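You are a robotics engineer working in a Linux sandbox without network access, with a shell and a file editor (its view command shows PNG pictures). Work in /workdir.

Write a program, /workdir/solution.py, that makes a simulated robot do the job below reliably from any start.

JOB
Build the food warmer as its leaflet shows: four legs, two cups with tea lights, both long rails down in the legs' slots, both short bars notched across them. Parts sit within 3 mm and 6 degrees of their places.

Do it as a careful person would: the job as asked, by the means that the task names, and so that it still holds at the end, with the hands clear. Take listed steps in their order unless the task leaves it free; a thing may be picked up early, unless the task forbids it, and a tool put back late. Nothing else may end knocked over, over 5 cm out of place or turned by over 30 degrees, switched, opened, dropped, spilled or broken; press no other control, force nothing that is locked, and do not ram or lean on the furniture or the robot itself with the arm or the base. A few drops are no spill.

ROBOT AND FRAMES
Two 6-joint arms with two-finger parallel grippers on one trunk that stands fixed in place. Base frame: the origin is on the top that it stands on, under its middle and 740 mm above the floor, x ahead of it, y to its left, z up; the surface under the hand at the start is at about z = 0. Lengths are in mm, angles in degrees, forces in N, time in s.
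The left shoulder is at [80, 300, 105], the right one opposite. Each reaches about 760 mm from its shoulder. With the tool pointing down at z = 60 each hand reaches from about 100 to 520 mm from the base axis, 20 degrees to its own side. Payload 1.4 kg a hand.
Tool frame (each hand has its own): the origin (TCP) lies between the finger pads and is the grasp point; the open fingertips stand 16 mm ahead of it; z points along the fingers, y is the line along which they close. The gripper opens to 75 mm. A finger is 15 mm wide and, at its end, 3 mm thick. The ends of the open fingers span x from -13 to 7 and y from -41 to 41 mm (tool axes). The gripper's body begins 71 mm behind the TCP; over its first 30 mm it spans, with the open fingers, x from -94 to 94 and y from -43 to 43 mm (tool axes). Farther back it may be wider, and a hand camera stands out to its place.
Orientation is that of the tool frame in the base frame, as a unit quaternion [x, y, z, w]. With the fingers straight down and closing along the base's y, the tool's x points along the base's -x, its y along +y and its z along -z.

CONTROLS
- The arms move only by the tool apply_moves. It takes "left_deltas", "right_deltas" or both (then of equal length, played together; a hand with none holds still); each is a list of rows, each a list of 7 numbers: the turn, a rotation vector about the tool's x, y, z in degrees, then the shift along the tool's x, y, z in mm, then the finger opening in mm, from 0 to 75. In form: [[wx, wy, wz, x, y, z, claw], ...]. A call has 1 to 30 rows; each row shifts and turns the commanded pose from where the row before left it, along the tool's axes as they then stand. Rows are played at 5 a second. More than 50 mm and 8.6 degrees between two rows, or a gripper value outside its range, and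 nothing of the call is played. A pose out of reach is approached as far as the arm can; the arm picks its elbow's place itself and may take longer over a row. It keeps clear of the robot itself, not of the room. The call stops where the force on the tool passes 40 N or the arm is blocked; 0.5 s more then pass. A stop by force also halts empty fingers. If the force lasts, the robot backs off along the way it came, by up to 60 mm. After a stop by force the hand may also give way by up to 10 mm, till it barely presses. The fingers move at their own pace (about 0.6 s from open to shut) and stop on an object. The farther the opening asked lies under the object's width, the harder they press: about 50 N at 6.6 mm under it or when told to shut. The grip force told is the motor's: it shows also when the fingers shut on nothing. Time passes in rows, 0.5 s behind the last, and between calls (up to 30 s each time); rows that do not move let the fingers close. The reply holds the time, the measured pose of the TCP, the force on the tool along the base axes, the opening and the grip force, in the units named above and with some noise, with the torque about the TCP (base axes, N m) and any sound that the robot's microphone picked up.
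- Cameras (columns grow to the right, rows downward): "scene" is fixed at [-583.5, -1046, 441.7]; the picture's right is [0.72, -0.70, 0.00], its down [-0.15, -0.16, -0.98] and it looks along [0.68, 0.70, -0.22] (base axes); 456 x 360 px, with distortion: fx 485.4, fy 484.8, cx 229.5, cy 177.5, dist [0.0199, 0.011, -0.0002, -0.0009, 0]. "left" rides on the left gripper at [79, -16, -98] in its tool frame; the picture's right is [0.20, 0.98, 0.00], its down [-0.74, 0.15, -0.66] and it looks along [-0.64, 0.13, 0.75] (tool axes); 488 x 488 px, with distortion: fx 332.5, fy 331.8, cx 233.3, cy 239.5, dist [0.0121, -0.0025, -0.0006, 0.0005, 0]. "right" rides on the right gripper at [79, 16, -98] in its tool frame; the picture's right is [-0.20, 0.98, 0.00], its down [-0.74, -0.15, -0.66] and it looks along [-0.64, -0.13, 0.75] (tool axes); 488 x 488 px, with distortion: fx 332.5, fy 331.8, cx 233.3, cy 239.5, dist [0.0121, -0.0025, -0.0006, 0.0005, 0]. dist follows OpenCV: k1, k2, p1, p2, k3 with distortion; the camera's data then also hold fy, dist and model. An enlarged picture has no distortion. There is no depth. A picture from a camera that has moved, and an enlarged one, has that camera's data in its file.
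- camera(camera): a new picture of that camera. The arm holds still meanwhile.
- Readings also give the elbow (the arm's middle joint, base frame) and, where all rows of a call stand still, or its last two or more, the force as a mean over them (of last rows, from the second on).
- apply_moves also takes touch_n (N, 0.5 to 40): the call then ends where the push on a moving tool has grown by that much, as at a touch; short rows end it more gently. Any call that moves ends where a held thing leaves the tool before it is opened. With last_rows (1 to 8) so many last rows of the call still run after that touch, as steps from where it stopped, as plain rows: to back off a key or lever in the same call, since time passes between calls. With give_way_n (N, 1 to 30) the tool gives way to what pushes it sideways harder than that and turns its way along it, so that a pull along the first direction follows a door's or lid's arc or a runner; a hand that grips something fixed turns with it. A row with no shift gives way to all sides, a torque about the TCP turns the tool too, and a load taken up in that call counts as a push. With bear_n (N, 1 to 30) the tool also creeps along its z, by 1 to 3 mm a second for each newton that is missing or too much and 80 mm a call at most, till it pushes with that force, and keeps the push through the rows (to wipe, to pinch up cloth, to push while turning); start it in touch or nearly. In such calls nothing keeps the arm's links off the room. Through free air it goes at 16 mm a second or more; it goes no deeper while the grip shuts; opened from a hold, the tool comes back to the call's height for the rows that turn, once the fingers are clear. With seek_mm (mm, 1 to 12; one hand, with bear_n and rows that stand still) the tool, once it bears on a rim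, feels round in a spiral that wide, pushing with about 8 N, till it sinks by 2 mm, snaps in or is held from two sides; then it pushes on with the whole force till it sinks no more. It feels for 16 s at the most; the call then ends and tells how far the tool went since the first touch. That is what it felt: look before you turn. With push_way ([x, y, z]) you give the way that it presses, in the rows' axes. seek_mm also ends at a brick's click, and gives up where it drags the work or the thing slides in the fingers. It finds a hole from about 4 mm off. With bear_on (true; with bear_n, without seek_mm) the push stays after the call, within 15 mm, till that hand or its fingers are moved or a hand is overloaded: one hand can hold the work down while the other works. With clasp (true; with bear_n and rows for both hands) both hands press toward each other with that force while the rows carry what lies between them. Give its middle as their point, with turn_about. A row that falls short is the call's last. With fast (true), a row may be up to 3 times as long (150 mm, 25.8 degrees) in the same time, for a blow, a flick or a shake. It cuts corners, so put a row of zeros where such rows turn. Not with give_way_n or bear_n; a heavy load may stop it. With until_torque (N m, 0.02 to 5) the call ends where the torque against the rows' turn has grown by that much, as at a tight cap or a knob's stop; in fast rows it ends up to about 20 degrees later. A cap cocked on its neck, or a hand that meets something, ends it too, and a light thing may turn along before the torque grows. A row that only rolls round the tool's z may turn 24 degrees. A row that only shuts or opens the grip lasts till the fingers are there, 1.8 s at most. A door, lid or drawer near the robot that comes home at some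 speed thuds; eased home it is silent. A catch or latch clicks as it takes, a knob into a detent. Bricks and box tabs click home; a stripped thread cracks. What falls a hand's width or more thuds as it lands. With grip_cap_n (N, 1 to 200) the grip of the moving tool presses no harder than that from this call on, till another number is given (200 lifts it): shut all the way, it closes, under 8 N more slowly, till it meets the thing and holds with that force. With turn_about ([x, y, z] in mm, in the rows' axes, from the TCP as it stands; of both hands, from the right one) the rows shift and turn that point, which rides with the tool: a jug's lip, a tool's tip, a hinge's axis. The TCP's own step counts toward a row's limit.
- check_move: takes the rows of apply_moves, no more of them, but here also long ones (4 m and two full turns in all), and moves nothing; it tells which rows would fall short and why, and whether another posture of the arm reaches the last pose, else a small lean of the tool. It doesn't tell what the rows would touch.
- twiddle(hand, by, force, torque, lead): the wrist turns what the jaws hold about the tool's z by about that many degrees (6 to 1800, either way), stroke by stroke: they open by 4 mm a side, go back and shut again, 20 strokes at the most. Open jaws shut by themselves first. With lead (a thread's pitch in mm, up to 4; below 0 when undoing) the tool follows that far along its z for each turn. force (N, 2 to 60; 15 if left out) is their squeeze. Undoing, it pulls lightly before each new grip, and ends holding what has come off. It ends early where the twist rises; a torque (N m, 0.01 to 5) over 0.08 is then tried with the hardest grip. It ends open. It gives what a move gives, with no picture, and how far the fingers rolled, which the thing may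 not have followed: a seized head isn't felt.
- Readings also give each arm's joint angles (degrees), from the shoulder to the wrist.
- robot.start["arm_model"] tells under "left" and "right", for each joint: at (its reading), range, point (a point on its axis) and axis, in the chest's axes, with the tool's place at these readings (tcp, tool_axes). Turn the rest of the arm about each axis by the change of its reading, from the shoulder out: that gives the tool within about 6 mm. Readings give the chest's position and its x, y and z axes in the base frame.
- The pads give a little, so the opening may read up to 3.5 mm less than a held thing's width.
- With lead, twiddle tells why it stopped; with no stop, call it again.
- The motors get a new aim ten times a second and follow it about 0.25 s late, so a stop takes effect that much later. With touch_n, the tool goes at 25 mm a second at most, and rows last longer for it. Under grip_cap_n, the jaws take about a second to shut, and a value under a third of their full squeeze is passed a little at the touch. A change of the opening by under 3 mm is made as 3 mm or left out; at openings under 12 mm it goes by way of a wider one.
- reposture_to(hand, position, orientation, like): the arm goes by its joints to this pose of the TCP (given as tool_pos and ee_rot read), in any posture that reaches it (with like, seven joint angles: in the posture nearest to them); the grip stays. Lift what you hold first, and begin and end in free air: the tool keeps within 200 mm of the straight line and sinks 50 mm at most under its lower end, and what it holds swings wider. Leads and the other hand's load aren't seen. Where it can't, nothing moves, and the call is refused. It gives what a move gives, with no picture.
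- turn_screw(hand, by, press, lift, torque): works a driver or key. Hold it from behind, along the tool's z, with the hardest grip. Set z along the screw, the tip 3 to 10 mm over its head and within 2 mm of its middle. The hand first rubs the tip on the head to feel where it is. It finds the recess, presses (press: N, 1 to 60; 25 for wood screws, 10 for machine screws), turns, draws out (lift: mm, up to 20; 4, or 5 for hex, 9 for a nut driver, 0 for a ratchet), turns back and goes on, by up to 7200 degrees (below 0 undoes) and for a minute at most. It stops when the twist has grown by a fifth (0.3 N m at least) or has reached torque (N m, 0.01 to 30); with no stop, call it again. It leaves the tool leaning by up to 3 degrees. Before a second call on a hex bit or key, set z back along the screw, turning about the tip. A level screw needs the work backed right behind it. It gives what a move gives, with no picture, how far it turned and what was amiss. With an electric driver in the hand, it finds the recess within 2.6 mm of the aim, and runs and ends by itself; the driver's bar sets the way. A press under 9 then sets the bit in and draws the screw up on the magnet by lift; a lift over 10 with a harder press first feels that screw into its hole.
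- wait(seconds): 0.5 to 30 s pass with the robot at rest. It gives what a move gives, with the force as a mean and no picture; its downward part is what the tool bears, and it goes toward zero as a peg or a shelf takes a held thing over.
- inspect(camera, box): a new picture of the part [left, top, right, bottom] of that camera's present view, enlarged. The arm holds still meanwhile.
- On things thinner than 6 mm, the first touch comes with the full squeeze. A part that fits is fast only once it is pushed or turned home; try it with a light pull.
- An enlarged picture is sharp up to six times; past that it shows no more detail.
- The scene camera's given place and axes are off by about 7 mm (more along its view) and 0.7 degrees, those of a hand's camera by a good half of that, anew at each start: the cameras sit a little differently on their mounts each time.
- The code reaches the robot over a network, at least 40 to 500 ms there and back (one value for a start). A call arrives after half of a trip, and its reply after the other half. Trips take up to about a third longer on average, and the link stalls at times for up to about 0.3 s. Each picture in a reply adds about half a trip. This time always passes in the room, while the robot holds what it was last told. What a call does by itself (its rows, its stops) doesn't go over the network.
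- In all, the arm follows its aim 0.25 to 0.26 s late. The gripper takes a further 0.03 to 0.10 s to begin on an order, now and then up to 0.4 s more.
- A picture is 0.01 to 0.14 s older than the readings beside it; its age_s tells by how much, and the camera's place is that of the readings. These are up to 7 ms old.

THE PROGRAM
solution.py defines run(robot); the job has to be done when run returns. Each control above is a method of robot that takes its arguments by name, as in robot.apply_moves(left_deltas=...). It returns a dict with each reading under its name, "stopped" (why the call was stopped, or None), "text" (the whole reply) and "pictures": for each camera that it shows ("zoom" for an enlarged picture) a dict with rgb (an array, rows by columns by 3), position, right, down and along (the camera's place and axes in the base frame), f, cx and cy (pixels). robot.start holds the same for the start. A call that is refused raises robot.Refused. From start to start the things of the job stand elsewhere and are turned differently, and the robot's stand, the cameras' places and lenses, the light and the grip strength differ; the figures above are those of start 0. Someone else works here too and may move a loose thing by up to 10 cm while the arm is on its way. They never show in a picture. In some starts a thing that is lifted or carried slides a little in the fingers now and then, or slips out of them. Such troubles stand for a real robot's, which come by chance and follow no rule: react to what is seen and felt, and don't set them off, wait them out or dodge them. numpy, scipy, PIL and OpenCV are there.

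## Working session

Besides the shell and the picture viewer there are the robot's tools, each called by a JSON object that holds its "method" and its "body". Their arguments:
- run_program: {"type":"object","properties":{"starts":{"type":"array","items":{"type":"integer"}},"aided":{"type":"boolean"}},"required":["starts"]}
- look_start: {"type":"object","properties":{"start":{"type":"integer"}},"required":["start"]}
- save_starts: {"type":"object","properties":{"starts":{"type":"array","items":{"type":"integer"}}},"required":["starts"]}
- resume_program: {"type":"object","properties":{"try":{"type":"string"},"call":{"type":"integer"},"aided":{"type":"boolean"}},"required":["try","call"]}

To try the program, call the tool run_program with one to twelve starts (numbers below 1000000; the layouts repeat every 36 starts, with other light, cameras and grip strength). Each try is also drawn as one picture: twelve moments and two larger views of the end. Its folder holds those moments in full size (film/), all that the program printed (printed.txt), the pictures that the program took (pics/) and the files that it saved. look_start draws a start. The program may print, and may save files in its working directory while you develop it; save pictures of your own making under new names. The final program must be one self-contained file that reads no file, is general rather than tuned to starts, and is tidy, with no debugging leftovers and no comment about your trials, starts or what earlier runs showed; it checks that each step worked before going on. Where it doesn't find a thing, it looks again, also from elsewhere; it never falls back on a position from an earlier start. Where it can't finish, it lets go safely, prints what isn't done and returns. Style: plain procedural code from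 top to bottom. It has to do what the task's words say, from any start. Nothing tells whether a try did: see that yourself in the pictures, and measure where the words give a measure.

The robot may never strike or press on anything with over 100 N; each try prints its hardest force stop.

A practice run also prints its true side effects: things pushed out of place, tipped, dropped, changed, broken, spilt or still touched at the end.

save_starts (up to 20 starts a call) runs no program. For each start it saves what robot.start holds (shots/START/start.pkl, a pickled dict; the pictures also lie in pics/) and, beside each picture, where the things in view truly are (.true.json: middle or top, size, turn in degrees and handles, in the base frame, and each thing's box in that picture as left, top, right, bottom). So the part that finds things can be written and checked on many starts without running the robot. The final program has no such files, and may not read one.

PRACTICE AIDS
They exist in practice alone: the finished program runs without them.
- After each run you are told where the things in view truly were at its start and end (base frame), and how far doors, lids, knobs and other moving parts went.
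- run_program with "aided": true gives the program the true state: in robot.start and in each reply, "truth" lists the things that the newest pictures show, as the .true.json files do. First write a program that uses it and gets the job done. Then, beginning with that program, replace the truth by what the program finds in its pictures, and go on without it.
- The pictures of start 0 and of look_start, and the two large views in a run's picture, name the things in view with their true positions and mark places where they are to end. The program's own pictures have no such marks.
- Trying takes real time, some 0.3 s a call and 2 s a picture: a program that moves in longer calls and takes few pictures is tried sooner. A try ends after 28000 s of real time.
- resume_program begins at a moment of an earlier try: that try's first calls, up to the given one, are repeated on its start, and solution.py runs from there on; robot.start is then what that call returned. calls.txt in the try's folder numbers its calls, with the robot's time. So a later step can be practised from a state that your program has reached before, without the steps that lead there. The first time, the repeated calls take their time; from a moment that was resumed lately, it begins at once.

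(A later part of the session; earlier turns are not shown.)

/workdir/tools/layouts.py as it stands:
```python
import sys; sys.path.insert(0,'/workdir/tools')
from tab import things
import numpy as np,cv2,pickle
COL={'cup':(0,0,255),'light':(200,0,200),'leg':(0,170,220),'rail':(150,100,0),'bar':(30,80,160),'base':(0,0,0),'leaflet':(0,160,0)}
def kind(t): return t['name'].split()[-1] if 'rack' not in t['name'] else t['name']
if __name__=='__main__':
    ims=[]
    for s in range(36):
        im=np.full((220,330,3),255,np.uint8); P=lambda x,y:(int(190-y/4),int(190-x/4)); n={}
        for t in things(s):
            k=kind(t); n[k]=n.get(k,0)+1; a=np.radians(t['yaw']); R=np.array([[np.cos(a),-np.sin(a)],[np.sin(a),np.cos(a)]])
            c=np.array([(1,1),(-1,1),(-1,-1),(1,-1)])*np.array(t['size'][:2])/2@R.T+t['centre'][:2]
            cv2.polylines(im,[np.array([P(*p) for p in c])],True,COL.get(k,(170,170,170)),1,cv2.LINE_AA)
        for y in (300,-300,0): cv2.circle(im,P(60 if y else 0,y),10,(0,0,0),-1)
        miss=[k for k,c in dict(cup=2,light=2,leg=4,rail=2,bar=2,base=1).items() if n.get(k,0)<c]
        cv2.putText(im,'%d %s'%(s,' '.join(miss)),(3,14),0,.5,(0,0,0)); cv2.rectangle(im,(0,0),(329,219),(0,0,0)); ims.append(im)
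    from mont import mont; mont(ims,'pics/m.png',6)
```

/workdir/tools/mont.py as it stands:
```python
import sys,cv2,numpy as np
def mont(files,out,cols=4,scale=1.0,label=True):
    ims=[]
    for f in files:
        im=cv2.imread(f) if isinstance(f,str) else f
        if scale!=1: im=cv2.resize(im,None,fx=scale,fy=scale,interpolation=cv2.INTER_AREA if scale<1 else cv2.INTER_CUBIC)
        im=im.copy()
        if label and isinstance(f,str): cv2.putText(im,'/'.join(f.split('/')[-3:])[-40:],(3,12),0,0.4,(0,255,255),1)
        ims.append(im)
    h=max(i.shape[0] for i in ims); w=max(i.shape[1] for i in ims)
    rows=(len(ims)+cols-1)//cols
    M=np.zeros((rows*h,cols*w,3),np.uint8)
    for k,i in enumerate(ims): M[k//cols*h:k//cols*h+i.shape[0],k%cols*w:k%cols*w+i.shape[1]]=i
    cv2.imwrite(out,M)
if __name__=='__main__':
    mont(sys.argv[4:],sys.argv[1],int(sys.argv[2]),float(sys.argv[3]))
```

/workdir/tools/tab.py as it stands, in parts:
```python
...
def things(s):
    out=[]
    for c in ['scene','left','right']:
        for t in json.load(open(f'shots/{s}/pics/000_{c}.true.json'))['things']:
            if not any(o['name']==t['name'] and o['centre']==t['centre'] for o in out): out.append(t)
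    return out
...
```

```bash
cd /workdir && cat src/j_work.py tools/dbg.py tools/build.py tools/fm.py tools/pl.py
```

```text
# ---------------------------------------------------------------- taking and putting

# The heights over its place at which a part has to be lined up, and how well: along and about x, y and z.
GATES = dict(cup=(6.1,), light=(17.3,), leg=(22,), rail=(14, 4), bar=(24, 11.6))
LEEWAY = dict(cup=(0.6, 0.6, 2, 2, 2, 20), light=(0.8, 0.8, 2, 2.5, 2.5, 20), leg=(0.6, 0.6, 2, 1.5, 1.5, 1.7),
              rail=(1.4, 0.7, 2, 2, 0.8, 0.4), bar=(1, 1, 2, 2, 1.2, 0.8))
GRIP = dict(cup=25, light=15, leg=200, rail=200, bar=200)
HOVER = 4.5


def line_up(hand, tool, frame, leeway, tries=16):
    """Settles the tool at a pose, judged by the error of a frame that it carries."""
    goal = readings_for(hand, tool)
    return settle(hand, goal, slopes_of(hand, goal, frame) / np.array(leeway)[:, None], tries)


def take(hand, part, grasp):
    """Picks a part up. If it turns out to lie otherwise than was planned for, it is left for a new plan."""
    kind, planned = part["kind"], part["pose"]
    opening = WIDTH[kind] + SPARE
    tool = planned @ grasp
    over = at(planned, np.concatenate([corners for corners, _ in SHAPES[kind][1]]))[:, 2].max()
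    over += 10 - at(tool, hand_balls(hand, opening)[BODY_BALLS:, :3])[:, 2].min()
    stands = [shift(0, 0, max(over - back * -tool[2, 2], 0) + up) @ tool @ shift(0, 0, -back) for up in (0, 30) for back in (70, 45, 20)]
    joints = readings_for(hand, np.array(stands))
    gaps = clearance(hand, joints, hand_balls(hand, 75), obstacles(hand, part))[0]
    travel(hand, joints[np.argmax(np.minimum(gaps, 12) + 3 * np.minimum(joint_room(joints), 0))].clip(LOWEST, HIGHEST), 75)
    sight(hand, part, 8)
    change = untwist(inv(planned) @ part["pose"])
    if norm(change[:3]) > 30 or norm(change[3:]) > 15:
        return
    glide(hand, shift(0, 0, over) @ part["pose"] @ grasp, claw=opening)
    sight(hand, part, 2)
    leeway = (2, 1.2, 1.5, 1.5, 3, 1.5)
    line_up(hand, shift(0, 0, over) @ part["pose"] @ grasp, shift(*PAD), np.multiply(leeway, 2))
    glide(hand, shift(0, 0, 1) @ part["pose"] @ grasp, 6)
    line_up(hand, part["pose"] @ grasp, shift(*PAD), leeway, 8)
    relax(hand, claw=0, rest=6, grip_cap_n=GRIP[kind])
    dbg.say("gripped", kind, state["opening"][hand], state["reply"][hand + "_gripper_force"])  #DBG
    part.update(in_hand=inv(grasp), share=0)
    state["held"][hand] = part
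    if not holds(hand):
        let_go(hand)
        raise RuntimeError(f"the fingers missed a {kind}")
    glide(hand, shift(0, 0, 35) @ true_pose(hand), 4, free=False)


def holds(hand):
    return hand in state["held"] and -4 < state["opening"][hand] - WIDTH[state["held"][hand]["kind"]] < 2.5


def relax(hand, **options):
    """Takes the push out of an arm without moving it."""
    play(hand, [state["joints"][hand] + state["sag"][hand]], **options)


def let_go(hand):
    """Opens the fingers a little and draws them straight up."""
    part = state["held"][hand]
    part["pose"] = pose_of(part)
    del state["held"][hand]
    relax(hand, rest=1)
    play(hand, [], claw=WIDTH[part["kind"]] + 12, rest=4)
    glide(hand, shift(0, 0, 50 if part["kind"] == "leg" else 30) @ true_pose(hand), 6, free=False)


def height_over(hand, seat):
    """How far the higher end of the held part is above its seat."""
    part = state["held"][hand]
    reach = 0.8 * SIZE[part["kind"]][0]
    return at(inv(seat) @ pose_of(part), [(reach, 0, 0), (-reach, 0, 0)])[:, 2].max()


def stroke_model(hand, seat, gate):
    """The joint angles from which the shoulder alone would swing the held part into a gate, and the weights of their errors."""
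    part = state["held"][hand]
    goal = readings_for(hand, seat @ shift(0, 0, gate) @ inv(part["in_hand"]))
    slopes = slopes_of(hand, goal, part["in_hand"])
    shoulder = np.eye(6)[1] / slopes[2, 1]
    weights = slopes - np.outer((slopes @ shoulder) * (1, 1, 0, 1, 1, 1), slopes[2])
    return goal + HOVER * shoulder, weights / np.array(LEEWAY[part["kind"]])[:, None], shoulder


def pass_gate(hand, base, seat, gate):
    """Lines the held part up over a gate and lowers it. Gives the base's pose as last measured."""
    part = state["held"][hand]
    goal, weights, shoulder = stroke_model(hand, base @ seat, gate)
    glide(hand, true_pose(hand, goal), 6, free=False)
    for _ in range(4):
        settle(hand, goal, weights)
        base = measure(hand)
        goal, weights, shoulder = stroke_model(hand, base @ seat, gate)
        dbg.say("hover", weights @ (angles(hand) - goal))  #DBG
        if norm(weights @ (angles(hand) - goal)) < 1.3:
            break
    for push in (3, 5, 8):
        if height_over(hand, base @ seat) > gate - 2:
            lead(hand, [angles(hand) - (height_over(hand, base @ seat) - gate + push) * shoulder], free=False)
            dbg.say("stroke", untwist(inv(base @ seat) @ pose_of(part)))  #DBG
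    height, last = height_over(hand, base @ seat), gate
    while LET_GO[part["kind"]] + 1 < height < last - 1.5:
        depth = max(height - 9, LET_GO[part["kind"]] - 2.5)
        glide(hand, base @ seat @ shift(0, 0, depth) @ inv(part["in_hand"]), 3, free=False)
        height, last = height_over(hand, base @ seat), height
        dbg.say("down", untwist(inv(base @ seat) @ pose_of(part)))  #DBG
    return measure(hand)


def put(hand, place):
    """Sets the held part into its place and checks that it sits."""
    part = state["held"][hand]
    kind = part["kind"]
    costs, poses = place_costs(hand, part, place, inv(part["in_hand"])[None])
    seat = inv(base_pose()) @ shift(0, 0, -1.6 * LET_GO[kind]) @ poses[0]
    travel(hand, readings_for(hand, base_pose() @ seat @ shift(0, 0, ENTRY[kind] + 25) @ inv(part["in_hand"])).clip(LOWEST, HIGHEST))
    state["doubts"][36:, 36:] += np.diag([0.5, 0.5, 0.2]) ** 2
    base, gate = measure(hand), ENTRY[kind]
    for _ in range(8):
        base = pass_gate(hand, base, seat, gate)
        height = height_over(hand, base @ seat)
        dbg.say("PASSED", kind, gate, "height", height, untwist(inv(base @ seat) @ pose_of(part)))  #DBG
        if height < min(GATES[kind]) - 2.2:
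            let_go(hand)
            return check(hand, part, place, base @ seat)
        gate = max(gate for gate in GATES[kind] if gate < height + 2.3)
        glide(hand, shift(0, 0, gate + HOVER - height) @ true_pose(hand), 3, free=False)
    raise RuntimeError(f"a {kind} does not go in")


def check(hand, part, place, pose):
    """Looks at a part that was let go at this pose. If it sits in its place, it counts as part of the warmer."""
    kind, part["pose"] = part["kind"], pose
    glide(hand, true_pose(hand) @ shift(0, 0, -25), claw=75, rest=2, free=False)
    views = look_at(hand, kind, pose)
    pose, _, share = fit(views[::-1], SHAPES[kind], [pose], doubt((1.5, 1.5, 3, 2, 1.5, 0.1 if SIZE[kind][3] else 1.5)),
                         solids_near(pose[:3, 3], part))
    in_camera = inv(views[0]["pose"]) @ pose
    base = see_base(views, placed(SHAPES[kind][1], pose))
    if share < ENOUGH[kind] or base is None:
        forget(part)
        raise RuntimeError(f"a {kind} is not where it was put")
    part["pose"] = views[0]["pose"] @ in_camera
    nominal = PLACES[place][1]
    on_base = min(inv(base) @ part["pose"] @ SYMMETRY[kind], key=lambda option: norm(untwist(inv(nominal) @ option)[3:]))
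    dbg.say("CHECK", kind, share, untwist(inv(nominal) @ on_base))  #DBG
    off = untwist(inv(nominal) @ on_base)
    if norm(off[:2]) > 2.7 or abs(off[2]) + 0.8 * SIZE[kind][0] * abs(np.radians(off[4])) > 2.5 or tilt_of(on_base) > 5:
        raise RuntimeError(f"a {kind} does not sit in its place")
    part.update(place=place, on_base=nominal @ twist(off * (1, 1, 0, 0, 0, not SIZE[kind][3])))


def open_places():
    """The places of the first kind of part that is not complete."""
    places = [place for place in range(len(PLACES)) if all(part["place"] != place for part in on_warmer())]
    return [place for place in places if PLACES[place][0] == PLACES[places[0]][0]]


def next_step(places):
    kind = PLACES[places[0]][0]
    for hand, part in list(state["held"].items()):
        if not holds(hand):
            forget(part)
    if "base" in state["last_seen"]:
        return look_for("base")
    for hand, part in state["held"].items():
        return put(hand, part["meant_for"])
    if missing(kind):
        look_for(kind)
    job = choose_job(places)
    if job is None:
        raise RuntimeError(f"no {kind} is within reach")
    part, hand, part["pose"], grasp, part["meant_for"] = job
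    park(OTHER[hand])
    take(hand, part, grasp)


def run(robot):
    begin(robot)
    survey()
    troubles = 0
    while open_places() and troubles < 5:
        try:
            next_step(open_places())
        except RuntimeError as trouble:
            troubles += 1
            print(trouble)
            dbg.say("TROUBLE", trouble)  #DBG
    for hand in SIDE:
        park(hand)
    print("placed", len(on_warmer()))
import numpy as np, cv2, pickle, os, time
np.set_printoptions(precision=2,suppress=True,linewidth=170)
G={}; LOG=[]; N=[0]; T0=time.time(); CALLS=[0]; SAVE=[True]
def attach(g): G.clear(); G['g']=g
def say(*a):
    s=' '.join(('%.2f'%x if isinstance(x,(float,np.floating)) else str(x)) for x in a)
    if SAVE[0]:
        with open('dbg.txt','a') as f: f.write('[%3d %4.0fs] %s\n'%(CALLS[0],time.time()-T0,s))
    else: print(s)
def noted(r):
    st=G['g']['state']
    if 'aim' in st:
        LOG.append(dict(call=CALLS[0],aim={k:np.array(v) for k,v in st['aim'].items()},q=dict(st['joints']),r={k:v for k,v in r.items() if k not in('pictures','arm_model','truth')}))
def overlay(v,shape,pose,bl,im=None,col=(0,255,0),step=5):
    g=G['g']
    if im is None: im=v['rgb'][:,:,::-1].copy()
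    P,D=g['edge_points'](v,shape,pose,bl,step)
    for u in g['pixels'](v,g['at'](pose,P)): cv2.circle(im,(int(u[0]*16),int(u[1]*16)),8,col,-1,cv2.LINE_AA,4)
    return im
def fitted(views,shape,res,blockers,guess):
    g=G['g']; N[0]+=1; kind=([k for k,s in g['SHAPES'].items() if s is shape]+['warmer' if len(shape[0])>100 else 'fingers'])[0]
    say('fit',N[0],kind,'share',res[2],'off',g['untwist'](np.linalg.inv(guess)@res[0]),'sd',np.sqrt(np.diag(res[1])))
    if not SAVE[0]: return
    os.makedirs('fits',exist_ok=True)
    for i,(v,b) in enumerate(zip(views,blockers)):
        im=overlay(v,shape,res[0],b); cv2.putText(im,'%d %s %.2f'%(N[0],kind,res[2]),(4,482),0,0.5,(0,255,255),1)
        cv2.imwrite('fits/%03d_%d_%s.jpg'%(N[0],i,kind),im,[1,88])
    pickle.dump(dict(views=[pack(v) for v in views],kind=kind,shape=shape,res=res,blockers=blockers,guess=guess),open('fits/%03d.pkl'%N[0],'wb'))
def pack(v):
    d={k:x for k,x in v.items() if k not in('image','maps','rgb','labels')}; d['png']=cv2.imencode('.png',v['rgb'])[1]; return d
def unpack(d):
    v=dict(d); v['rgb']=cv2.imdecode(d['png'],1); return v
class Wrap:
    def __init__(s,r): s.r=r; s.start=r.start; s.Refused=r.Refused; s.truth=r.start.get('truth'); seen_truth(s.truth)
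    def __getattr__(s,k):
        f=getattr(s.r,k)
        def call(**kw):
            CALLS[0]+=1; r=f(**kw)
            if 'truth' in r and r.get('pictures'): s.truth=r['truth']; seen_truth(s.truth)
            return r
        return call
def save(): pickle.dump(dict(log=LOG,led=LED),open('log.pkl','wb'))

LED=[]; TRUTH=[]
def led(hand,path,moving,way,free):
    st=G['g']['state']; LED.append(dict(call=CALLS[0],hand=hand,start=path[0],end=path[-1],n=len(path),moving=moving,way=way,free=free,aim=st['aim'][hand],q=st['joints'][hand],play=st['play'][hand],sag=st['sag'][hand],drag=st['drag'][hand]))
def kind_of(t): return t['name'].split()[-1] if 'rack' not in t['name'] else t['name']
def seen_truth(T):
    for t in T or []:
        TRUTH[:]=[o for o in TRUTH if not(o['name']==t['name'] and np.linalg.norm(np.subtract(o['centre'],t['centre']))<3)]+[t]
def off(kind,P):
    g=G['g']; T=[t for t in TRUTH if kind_of(t)==kind]; m=g['middle'](kind,P)
    if not T: return '%s %s y%.0f t%.0f'%(kind,m.round(),g['yaw_of'](P),g['tilt_of'](P))
    t=min(T,key=lambda t:np.linalg.norm(m-t['centre']))
    return '%s(%.0f,%.0f) e%s y%.0f t%.0f'%(kind,*m[:2],(m-t['centre']).round(),0 if kind in('cup','light') else (g['yaw_of'](P)-t['yaw']+90)%180-90,g['tilt_of'](P))
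def parts():
    g=G['g']; say('PARTS',*[off(p['kind'],g['pose_of'](p)) for p in g['state']['parts']],'base',g['state']['errors'][36:])
def keep(views):
    st=G['g']['state']; say('fixtures',*[np.linalg.inv(b[0])[:3,3] for b in st['fixtures']]); say('errors',st['errors'][:18],st['errors'][18:36])
    if SAVE[0]: pickle.dump(dict(views=[pack(v) for v in views],truth=TRUTH,state={k:v for k,v in st.items() if k not in('robot','reply')}),open('surveyed.pkl','wb'))
import sys,glob,re
final='final' in sys.argv
src=''.join(open(f).read() for f in sorted(glob.glob('/workdir/src/[a-z]_*.py')))
if final:
    src=''.join(l for l in src.splitlines(True) if '#DBG' not in l)
    open('/workdir/solution.py','w').write(src)
else:
    lib=src+"\nimport sys; sys.path.insert(0,'/workdir/tools')\nimport dbg; dbg.attach(globals())\n"
    open('/workdir/tools/lib.py','w').write(lib)
    exp=open(sys.argv[1]).read() if len(sys.argv)>1 else ''
    open('/workdir/solution.py','w').write(lib+exp+"""
_run=run
def run(robot):
    try: _run(dbg.Wrap(robot))
    finally: dbg.save()
""")
import sys,glob,cv2; sys.path.insert(0,'/workdir/tools')
from mont import mont
d=sys.argv[1]; ims=[]
for a in sys.argv[3:]:
    n,_,i=a.partition('.'); ims+=[cv2.imread(f) for f in sorted(glob.glob('%s/fits/%03d_%s_*.jpg'%(d,int(n),i or '*')))]
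mont(ims,'/workdir/pics/m.png',int(sys.argv[2]))
from sv import *
from tab import things
LEAF={2:(583,-215),4:(583,-15),5:(583,-215),9:(583,-215),11:(583,-115),15:(583,-215),20:(583,-115),21:(583,-215),22:(533,35),24:(583,-215),26:(583,-215),30:(583,-115),31:(533,-165),32:(583,85),34:(583,-215)}
EXTRA={6:[(191,199)],32:[(501,375)]}
def setup(s):
    T=things(s); state.clear()
    class R: start=pickle.load(open('shots/%d/start.pkl'%s,'rb'))
    begin(R); state['joints']={h:parked(h) for h in SIDE}; state['aim']=dict(state['joints']); state['play']={h:np.zeros(6) for h in SIDE}
    B=[tpose(t) for t in T if kind_of(t)=='base'][0]; state['errors'][36:]=B[0,3],B[1,3],yaw_of(B)
    state['parts']=[dict(kind=kind_of(t),pose=tpose(t)) for t in T if kind_of(t) in ENTRY]+[dict(kind='cup',pose=shift(*p,0)) for p in EXTRA.get(s,[])]
    L=[t['centre'][:2] for t in T if kind_of(t)=='leaflet']; L=L[0] if L else LEAF[s]
    lo=min(at(p['pose'],[(SIZE[p['kind']][0]*a,0,0) for a in(1,-1)])[:,1].min() for p in state['parts'])-65
    state['fixtures']=[leaflet_block(shift(L[0]-96,L[1],0)),block(shift(500,lo-300,0),170,300,215),block(shift(300,lo-300,0),100,300,80)]
if __name__=='__main__':
  for s in (map(int,sys.argv[1:]) if len(sys.argv)>1 else range(36)):
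    setup(s); out=[]; t0=time.time(); C=[]; dbg.say=lambda *a: C.append(a)
    out.append('far%.0f'%max(norm(p['pose'][:2,3]-base_pose()[:2,3]) for p in state['parts']))
    out.append('vp%s'%[len(viewpoints(h,base_pose()[:3,3],240,480,6,150)) or -len(viewpoints(h,base_pose()[:3,3],480,700,6,150)) for h in SIDE])
    while open_places():
        pl=open_places(); k=PLACES[pl[0]][0]; job=choose_job(pl)
        if job is None:
            out.append(k+':NONE'); part=(loose(k) or [dict(kind=k)])[0]; place=pl[0]
            if 'pose' not in part: state['parts'].append(part)
        else:
            part,h,P,g,place=job; out.append('%s%s%.0f'%(k[:2],h[0].upper(),max(c[2] for c in C[-1][2])))
        part.update(place=place,on_base=PLACES[place][1])
    print(s,*out,'%.0fs'%(time.time()-t0))
```

```bash
cd /workdir && ls runs | tail -12 && ls runs/020_start0 && ls pics | head -50 && cat tools/tab.py tools/sv.py && cat runs/020_start0/printed.txt
```

```text
018_start93
018_start98
019_start0
019_start22
019_start26
019_start32
019_start4
019_start6
020_start0
020_start10
020_start3
020_start7
calls.txt
dbg.txt
film
film.png
fits
log.pkl
pics
printed.txt
solution.py
surveyed.pkl
cal0.pkl
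col.pkl
m.png
m2.png
scenes0.png
scenes1.png
scenes2.png
z1.png
z2.png
z3.png
import json,glob,pickle,sys
import numpy as np
def things(s):
    out=[]
    for c in ['scene','left','right']:
        for t in json.load(open(f'shots/{s}/pics/000_{c}.true.json'))['things']:
            if not any(o['name']==t['name'] and o['centre']==t['centre'] for o in out): out.append(t)
    return out
if __name__=='__main__':
  for s in map(int,sys.argv[1:]):
    d=pickle.load(open(f'shots/{s}/start.pkl','rb'))
    p=d['pictures']['scene']
    print('==',s,'cam',p['position'],p['along'],p['f'],p['rgb'].shape,'L',d['left_tool_pos'],'R',d['right_tool_pos'], d['pictures']['left']['f'], d['pictures']['left']['rgb'].shape)
    by={}
    for t in things(s): by.setdefault(t['name'],[]).append(t)
    for n in sorted(by):
        print('  ',n.split()[-1] if 'rack' not in n else n,by[n][0]['size'],' '.join('(%d,%d,%d|%d%s)'%(*t['centre'],t['yaw'],' T%d'%t['tilt'] if t['tilt'] else '') for t in by[n]))
import sys,glob,pickle,time,os; sys.path.insert(0,'/workdir/tools'); os.chdir('/workdir')
from lib import *
from layouts import kind as kind_of
from mont import mont
dbg.SAVE[0]=False; QUIET=[True]
_say=dbg.say; dbg.say=lambda *a: None if QUIET[0] else _say(*a)
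FILES=sorted(glob.glob('runs/*/survey.pkl'))
def tpose(t):
    P=shift(*t['centre'])@turn(2,t['yaw'])
    if t['tilt']>45: P=P@turn(0,t['tilt'])
    return P@shift(0,0,-t['size'][2]/2)
def load(f):
    d=pickle.load(open(f,'rb')); state.clear()
    state.update(joints={}, opening={}, mount=dict(d['mount']), errors=np.zeros(39), parts=[], held={}, play={hand: np.zeros(6) for hand in SIDE}, doubts=np.diag(np.square(ARM_DOUBT * 2 + [1000, 1000, 100])))
    V=[dbg.unpack(v) for v in d['views']]
    return d,V
def truths(d,k): return [tpose(t) for t in d['truth'] if kind_of(t)==k]
def loadc(f):
    d,V=load(f); state.update(pickle.load(open(f.replace('survey','cal'),'rb'))); V=[locate_view(v) for v in V if v['focal']<350]
    return d,V
a cup is no longer where it was
the base is no longer where it was
a light is not where it was put
the base is no longer where it was
the base is no longer where it was
placed 2
```

View /workdir/start0/pics/000_scene.png

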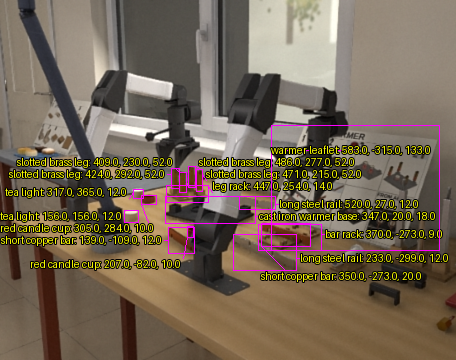

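```bash
cd /workdir && python tools/tab.py 0 3 6 14 4 26 | cut -c1-200; cat tools/layouts.py; python - <<'E'
import sys; sys.path.insert(0,'tools')
from tab import things
for s in range(40):
    T=things(s)
    print(s,[(t['name'].split()[-1],int(t['centre'][2]),int(t['tilt'])) for t in T if t['name'].split()[-1] in('rail','bar')], [(t['name'].split()[-1],int(t['centre'][2]),int(t['tilt'])) for t in T if t['name'].split()[-1] in('leg','cup','light') and t['tilt']>3])
E
```

```text
== 0 cam [ -583.5 -1046.    441.7] [ 0.6784  0.7013 -0.219 ] 485.4 (360, 456, 3) L [399.8, 291.9, 115.7] R [399.2, -293.3, 122.4] 332.5 (488, 488, 3)
   bar rack [80.0, 160.0, 18.0] (370,-273,9|-91)
   base [224.0, 160.0, 35.0] (347,20,18|-80)
   leg rack [112.0, 112.0, 28.0] (447,254,14|-104)
   rail [224.0, 6.0, 24.0] (233,-299,12|-96) (520,27,12|-79)
   cup [47.0, 47.0, 20.0] (305,284,10|53) (207,-82,10|89)
   bar [160.0, 6.0, 24.0] (139,-109,12|-102) (350,-273,20|-91)
   leg [18.0, 18.0, 88.0] (424,292,52|-104) (486,277,52|-14) (409,230,52|-14) (471,215,52|-104)
   light [38.0, 38.0, 24.0] (156,156,12|61) (317,365,12|96)
   leaflet [420.0, 193.0, 265.0] (583,-315,133|-90)
== 3 cam [-616.7  843.9  691.1] [ 0.6298 -0.66   -0.4095] 485.4 (360, 456, 3) L [398.7, 292.6, 116.9] R [400.5, -292.5, 123.8] 332.5 (488, 488, 3)
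   bar rack [80.0, 160.0, 18.0] (354,-220,9|-110)
   base [224.0, 160.0, 35.0] (316,23,18|-89)
   leg rack [112.0, 112.0, 28.0] (444,226,14|-107)
   rail [224.0, 6.0, 24.0] (373,-227,20|-110) (410,-240,20|-110)
   cup [47.0, 47.0, 20.0] (308,222,10|-44) (475,2,10|111)
   bar [160.0, 6.0, 24.0] (113,-136,12|-90) (242,-353,12|30)
   leg [18.0, 18.0, 88.0] (423,266,52|-107) (484,247,52|-17) (404,205,52|-17) (466,186,52|-107)
   light [38.0, 38.0, 24.0] (331,312,12|-158) (115,31,12|-59)
   leaflet [420.0, 193.0, 265.0] (583,-315,133|-90)
== 6 cam [-272.7  620.   375.9] [ 0.6554 -0.6865 -0.3147] 456.3 (360, 456, 3) L [398.5, 291.8, 117.0] R [399.6, -293.3, 122.7] 332.5 (488, 488, 3)
   bar rack [80.0, 160.0, 18.0] (362,-200,9|-103)
   base [224.0, 160.0, 35.0] (334,37,18|-89)
   leg rack [112.0, 112.0, 28.0] (399,276,14|-62)
   rail [224.0, 6.0, 24.0] (382,-205,20|-103) (452,-230,3|79 T90)
   cup [47.0, 47.0, 20.0] (193,316,10|-114)
   bar [160.0, 6.0, 24.0] (304,-187,20|-103) (185,-161,12|96)
   leg [18.0, 18.0, 88.0] (355,289,52|-62) (413,319,52|28) (386,232,52|28) (442,263,52|-62)
   light [38.0, 38.0, 24.0] (200,-12,12|153) (524,92,12|-172)
   leaflet [420.0, 193.0, 265.0] (584,-315,133|-90)
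   nozzle [36.0, 36.0, 92.0] (311,-486,28|-90 T90)
== 14 cam [-366.4 -731.1  482.5] [ 0.7189  0.6072 -0.3383] 452.9 (360, 456, 3) L [398.4, 292.6, 115.2] R [400.2, -293.1, 122.0] 332.5 (488, 488, 3)
   bar rack [80.0, 160.0, 18.0] (345,-265,9|-94)
   base [224.0, 160.0, 35.0] (308,11,18|-90)
   leg rack [112.0, 112.0, 28.0] (401,209,14|-97)
   rail [224.0, 6.0, 24.0] (365,-266,20|-94) (449,-245,7|-104 T112)
   cup [47.0, 47.0, 20.0] (168,193,10|-108)
   bar [160.0, 6.0, 24.0] (162,-195,12|106) (325,-263,20|-94)
   leg [18.0, 18.0, 88.0] (373,245,52|-97) (436,237,52|-7) (365,181,52|-7) (429,174,52|-97)
   light [38.0, 38.0, 24.0] (248,223,12|179) (150,67,12|46)
   leaflet [420.0, 193.0, 265.0] (583,-315,133|-90)
   nozzle [36.0, 36.0, 92.0] (311,-486,28|-90 T90)
== 4 cam [  -1.3   25.  1071.9] [ 0.2919  0.1797 -0.9394] 384.4 (360, 456, 3) L [188.4, 631.3, 115.1] R [307.3, -293.2, 128.6] 332.5 (488, 488, 3)
   base [224.0, 160.0, 35.0] (250,327,18|-85)
   rail [224.0, 6.0, 24.0] (169,9,12|-130) (407,73,20|-89)
   clip [59.0, 14.0, 28.0] (237,-320,14|-90)
   handle [96.0, 22.0, 32.0] (342,-305,16|-90)
   cup [47.0, 47.0, 20.0] (461,492,10|-175) (540,562,10|-34)
   bar [160.0, 6.0, 24.0] (228,159,12|0) (527,291,12|143)
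   leg [18.0, 18.0, 88.0] (320,608,52|-89) (384,609,52|1) (321,544,52|1) (385,545,52|-89)
   post [14.0, 14.0, 191.0] (434,-345,104|-90)
   light [38.0, 38.0, 24.0] (29,497,12|132) (216,528,12|-47)
== 26 cam [-359.  1507.   616.5] [ 0.3535 -0.8814 -0.3132] 485.4 (360, 456, 3) L [399.8, 292.2, 111.4] R [400.1, -292.7, 121.8] 332.5 (488, 488, 3)
   base [224.0, 160.0, 35.0] (519,130,18|9)
   leg rack [112.0, 112.0, 28.0] (418,369,14|-72)
   rail [224.0, 6.0, 24.0] (354,120,12|102) (460,-153,12|-92)
   cup [47.0, 47.0, 20.0] (283,352,10|-20) (168,382,10|-145)
   bar [160.0, 6.0, 24.0] (141,-209,12|-91) (188,32,12|-13)
   leg [18.0, 18.0, 88.0] (378,390,52|-72) (439,409,52|18) (398,329,52|17) (458,349,52|-72)
   post [14.0, 14.0, 191.0] (435,-445,104|-90)
   light [38.0, 38.0, 24.0] (245,159,12|93) (205,240,12|172)
   nozzle [36.0, 36.0, 92.0] (311,-386,28|-90 T90)
import sys; sys.path.insert(0,'/workdir/tools')
from tab import things
import numpy as np,cv2,pickle
COL={'cup':(0,0,255),'light':(200,0,200),'leg':(0,170,220),'rail':(150,100,0),'bar':(30,80,160),'base':(0,0,0),'leaflet':(0,160,0)}
def kind(t): return t['name'].split()[-1] if 'rack' not in t['name'] else t['name']
if __name__=='__main__':
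    ims=[]
    for s in range(36):
        im=np.full((220,330,3),255,np.uint8); P=lambda x,y:(int(190-y/4),int(190-x/4)); n={}
        for t in things(s):
            k=kind(t); n[k]=n.get(k,0)+1; a=np.radians(t['yaw']); R=np.array([[np.cos(a),-np.sin(a)],[np.sin(a),np.cos(a)]])
            c=np.array([(1,1),(-1,1),(-1,-1),(1,-1)])*np.array(t['size'][:2])/2@R.T+t['centre'][:2]
            cv2.polylines(im,[np.array([P(*p) for p in c])],True,COL.get(k,(170,170,170)),1,cv2.LINE_AA)
        for y in (300,-300,0): cv2.circle(im,P(60 if y else 0,y),10,(0,0,0),-1)
        miss=[k for k,c in dict(cup=2,light=2,leg=4,rail=2,bar=2,base=1).items() if n.get(k,0)<c]
        cv2.putText(im,'%d %s'%(s,' '.join(miss)),(3,14),0,.5,(0,0,0)); cv2.rectangle(im,(0,0),(329,219),(0,0,0)); ims.append(im)
    from mont import mont; mont(ims,'pics/m.png',6)
0 [('rail', 12, 0), ('bar', 12, 0), ('rail', 12, 0), ('bar', 20, 0)] []
1 [('rail', 12, 0), ('bar', 20, 0), ('rail', 17, 3), ('bar', 12, 0)] []
2 [('rail', 12, 0), ('bar', 20, 0), ('rail', 12, 0), ('bar', 12, 0)] []
3 [('rail', 20, 0), ('bar', 12, 0), ('rail', 20, 0), ('bar', 12, 0)] []
4 [('rail', 12, 0), ('bar', 12, 0), ('rail', 20, 0), ('bar', 12, 0)] []
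5 [('rail', 19, 4), ('bar', 12, 0), ('rail', 20, 0), ('bar', 12, 0)] []
6 [('rail', 20, 0), ('bar', 20, 0), ('rail', 3, 90), ('bar', 12, 0)] []
7 [('rail', 20, 0), ('bar', 20, 0), ('rail', 12, 0), ('bar', 12, 0)] []
8 [('rail', 12, 0), ('bar', 12, 0), ('rail', 20, 0), ('bar', 12, 0)] []
9 [('rail', 12, 0), ('bar', 12, 0), ('rail', 12, 0), ('bar', 20, 0)] []
10 [('rail', 20, 0), ('bar', 12, 0), ('rail', 20, 0), ('bar', 12, 0)] []
11 [('rail', 12, 0), ('bar', 12, 0), ('rail', 20, 0), ('bar', 20, 0)] []
12 [('rail', 12, 0), ('bar', 20, 0), ('rail', 20, 0), ('bar', 20, 0)] []
13 [('rail', 12, 0), ('bar', 20, 0), ('rail', 12, 0), ('bar', 20, 0)] []
14 [('rail', 20, 0), ('bar', 12, 0), ('rail', 7, 112), ('bar', 20, 0)] []
15 [('rail', 12, 0), ('bar', 12, 0), ('rail', 12, 0), ('bar', 12, 0)] []
16 [('rail', 20, 0), ('bar', 20, 0), ('rail', 12, 0), ('bar', 20, 0)] []
17 [('rail', 20, 0), ('bar', 20, 0), ('rail', 20, 0), ('bar', 12, 0)] []
18 [('rail', 20, 0), ('bar', 12, 0), ('rail', 20, 0), ('bar', 12, 0)] []
19 [('rail', 20, 0), ('bar', 12, 0), ('rail', 20, 0), ('bar', 20, 0)] []
20 [('rail', 12, 0), ('bar', 20, 0), ('rail', 12, 0), ('bar', 20, 0)] []
21 [('rail', 12, 0), ('bar', 12, 0), ('rail', 17, 3), ('bar', 20, 0)] []
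22 [('rail', 20, 0), ('bar', 12, 0), ('rail', 20, 0), ('bar', 20, 0)] []
23 [('rail', 12, 0), ('bar', 12, 0), ('rail', 20, 0), ('bar', 20, 0)] []
24 [('rail', 20, 0), ('bar', 12, 0), ('rail', 12, 0), ('bar', 12, 0)] []
25 [('rail', 12, 0), ('bar', 12, 0), ('rail', 20, 0), ('bar', 20, 0)] []
26 [('rail', 12, 0), ('bar', 12, 0), ('rail', 12, 0), ('bar', 12, 0)] []
27 [('rail', 20, 0), ('bar', 20, 0), ('rail', 12, 0), ('bar', 12, 0)] []
28 [('rail', 20, 0), ('bar', 20, 0), ('rail', 20, 0), ('bar', 12, 0)] []
29 [('rail', 12, 0), ('bar', 20, 0), ('rail', 12, 0), ('bar', 20, 0)] []
30 [('rail', 20, 0), ('bar', 12, 0), ('rail', 20, 0), ('bar', 20, 0)] []
31 [('rail', 20, 0), ('bar', 12, 0), ('rail', 12, 0), ('bar', 12, 0)] []
32 [('rail', 20, 0), ('bar', 20, 0), ('rail', 12, 0), ('bar', 20, 0)] []
33 [('rail', 20, 0), ('bar', 12, 0), ('rail', 20, 0), ('bar', 12, 0)] []
34 [('rail', 20, 0), ('bar', 12, 0), ('rail', 12, 0), ('bar', 12, 0)] []
35 [('rail', 20, 0), ('bar', 12, 0), ('rail', 12, 0), ('bar', 12, 0)] []
36 [('rail', 12, 0), ('bar', 12, 0), ('rail', 12, 0), ('bar', 20, 0)] []
37 [('rail', 12, 0), ('bar', 20, 0), ('rail', 17, 3), ('bar', 12, 0)] []
38 [('rail', 12, 0), ('bar', 20, 0), ('rail', 12, 0), ('bar', 12, 0)] []
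39 [('rail', 20, 0), ('bar', 12, 0), ('rail', 20, 0), ('bar', 12, 0)] []
```

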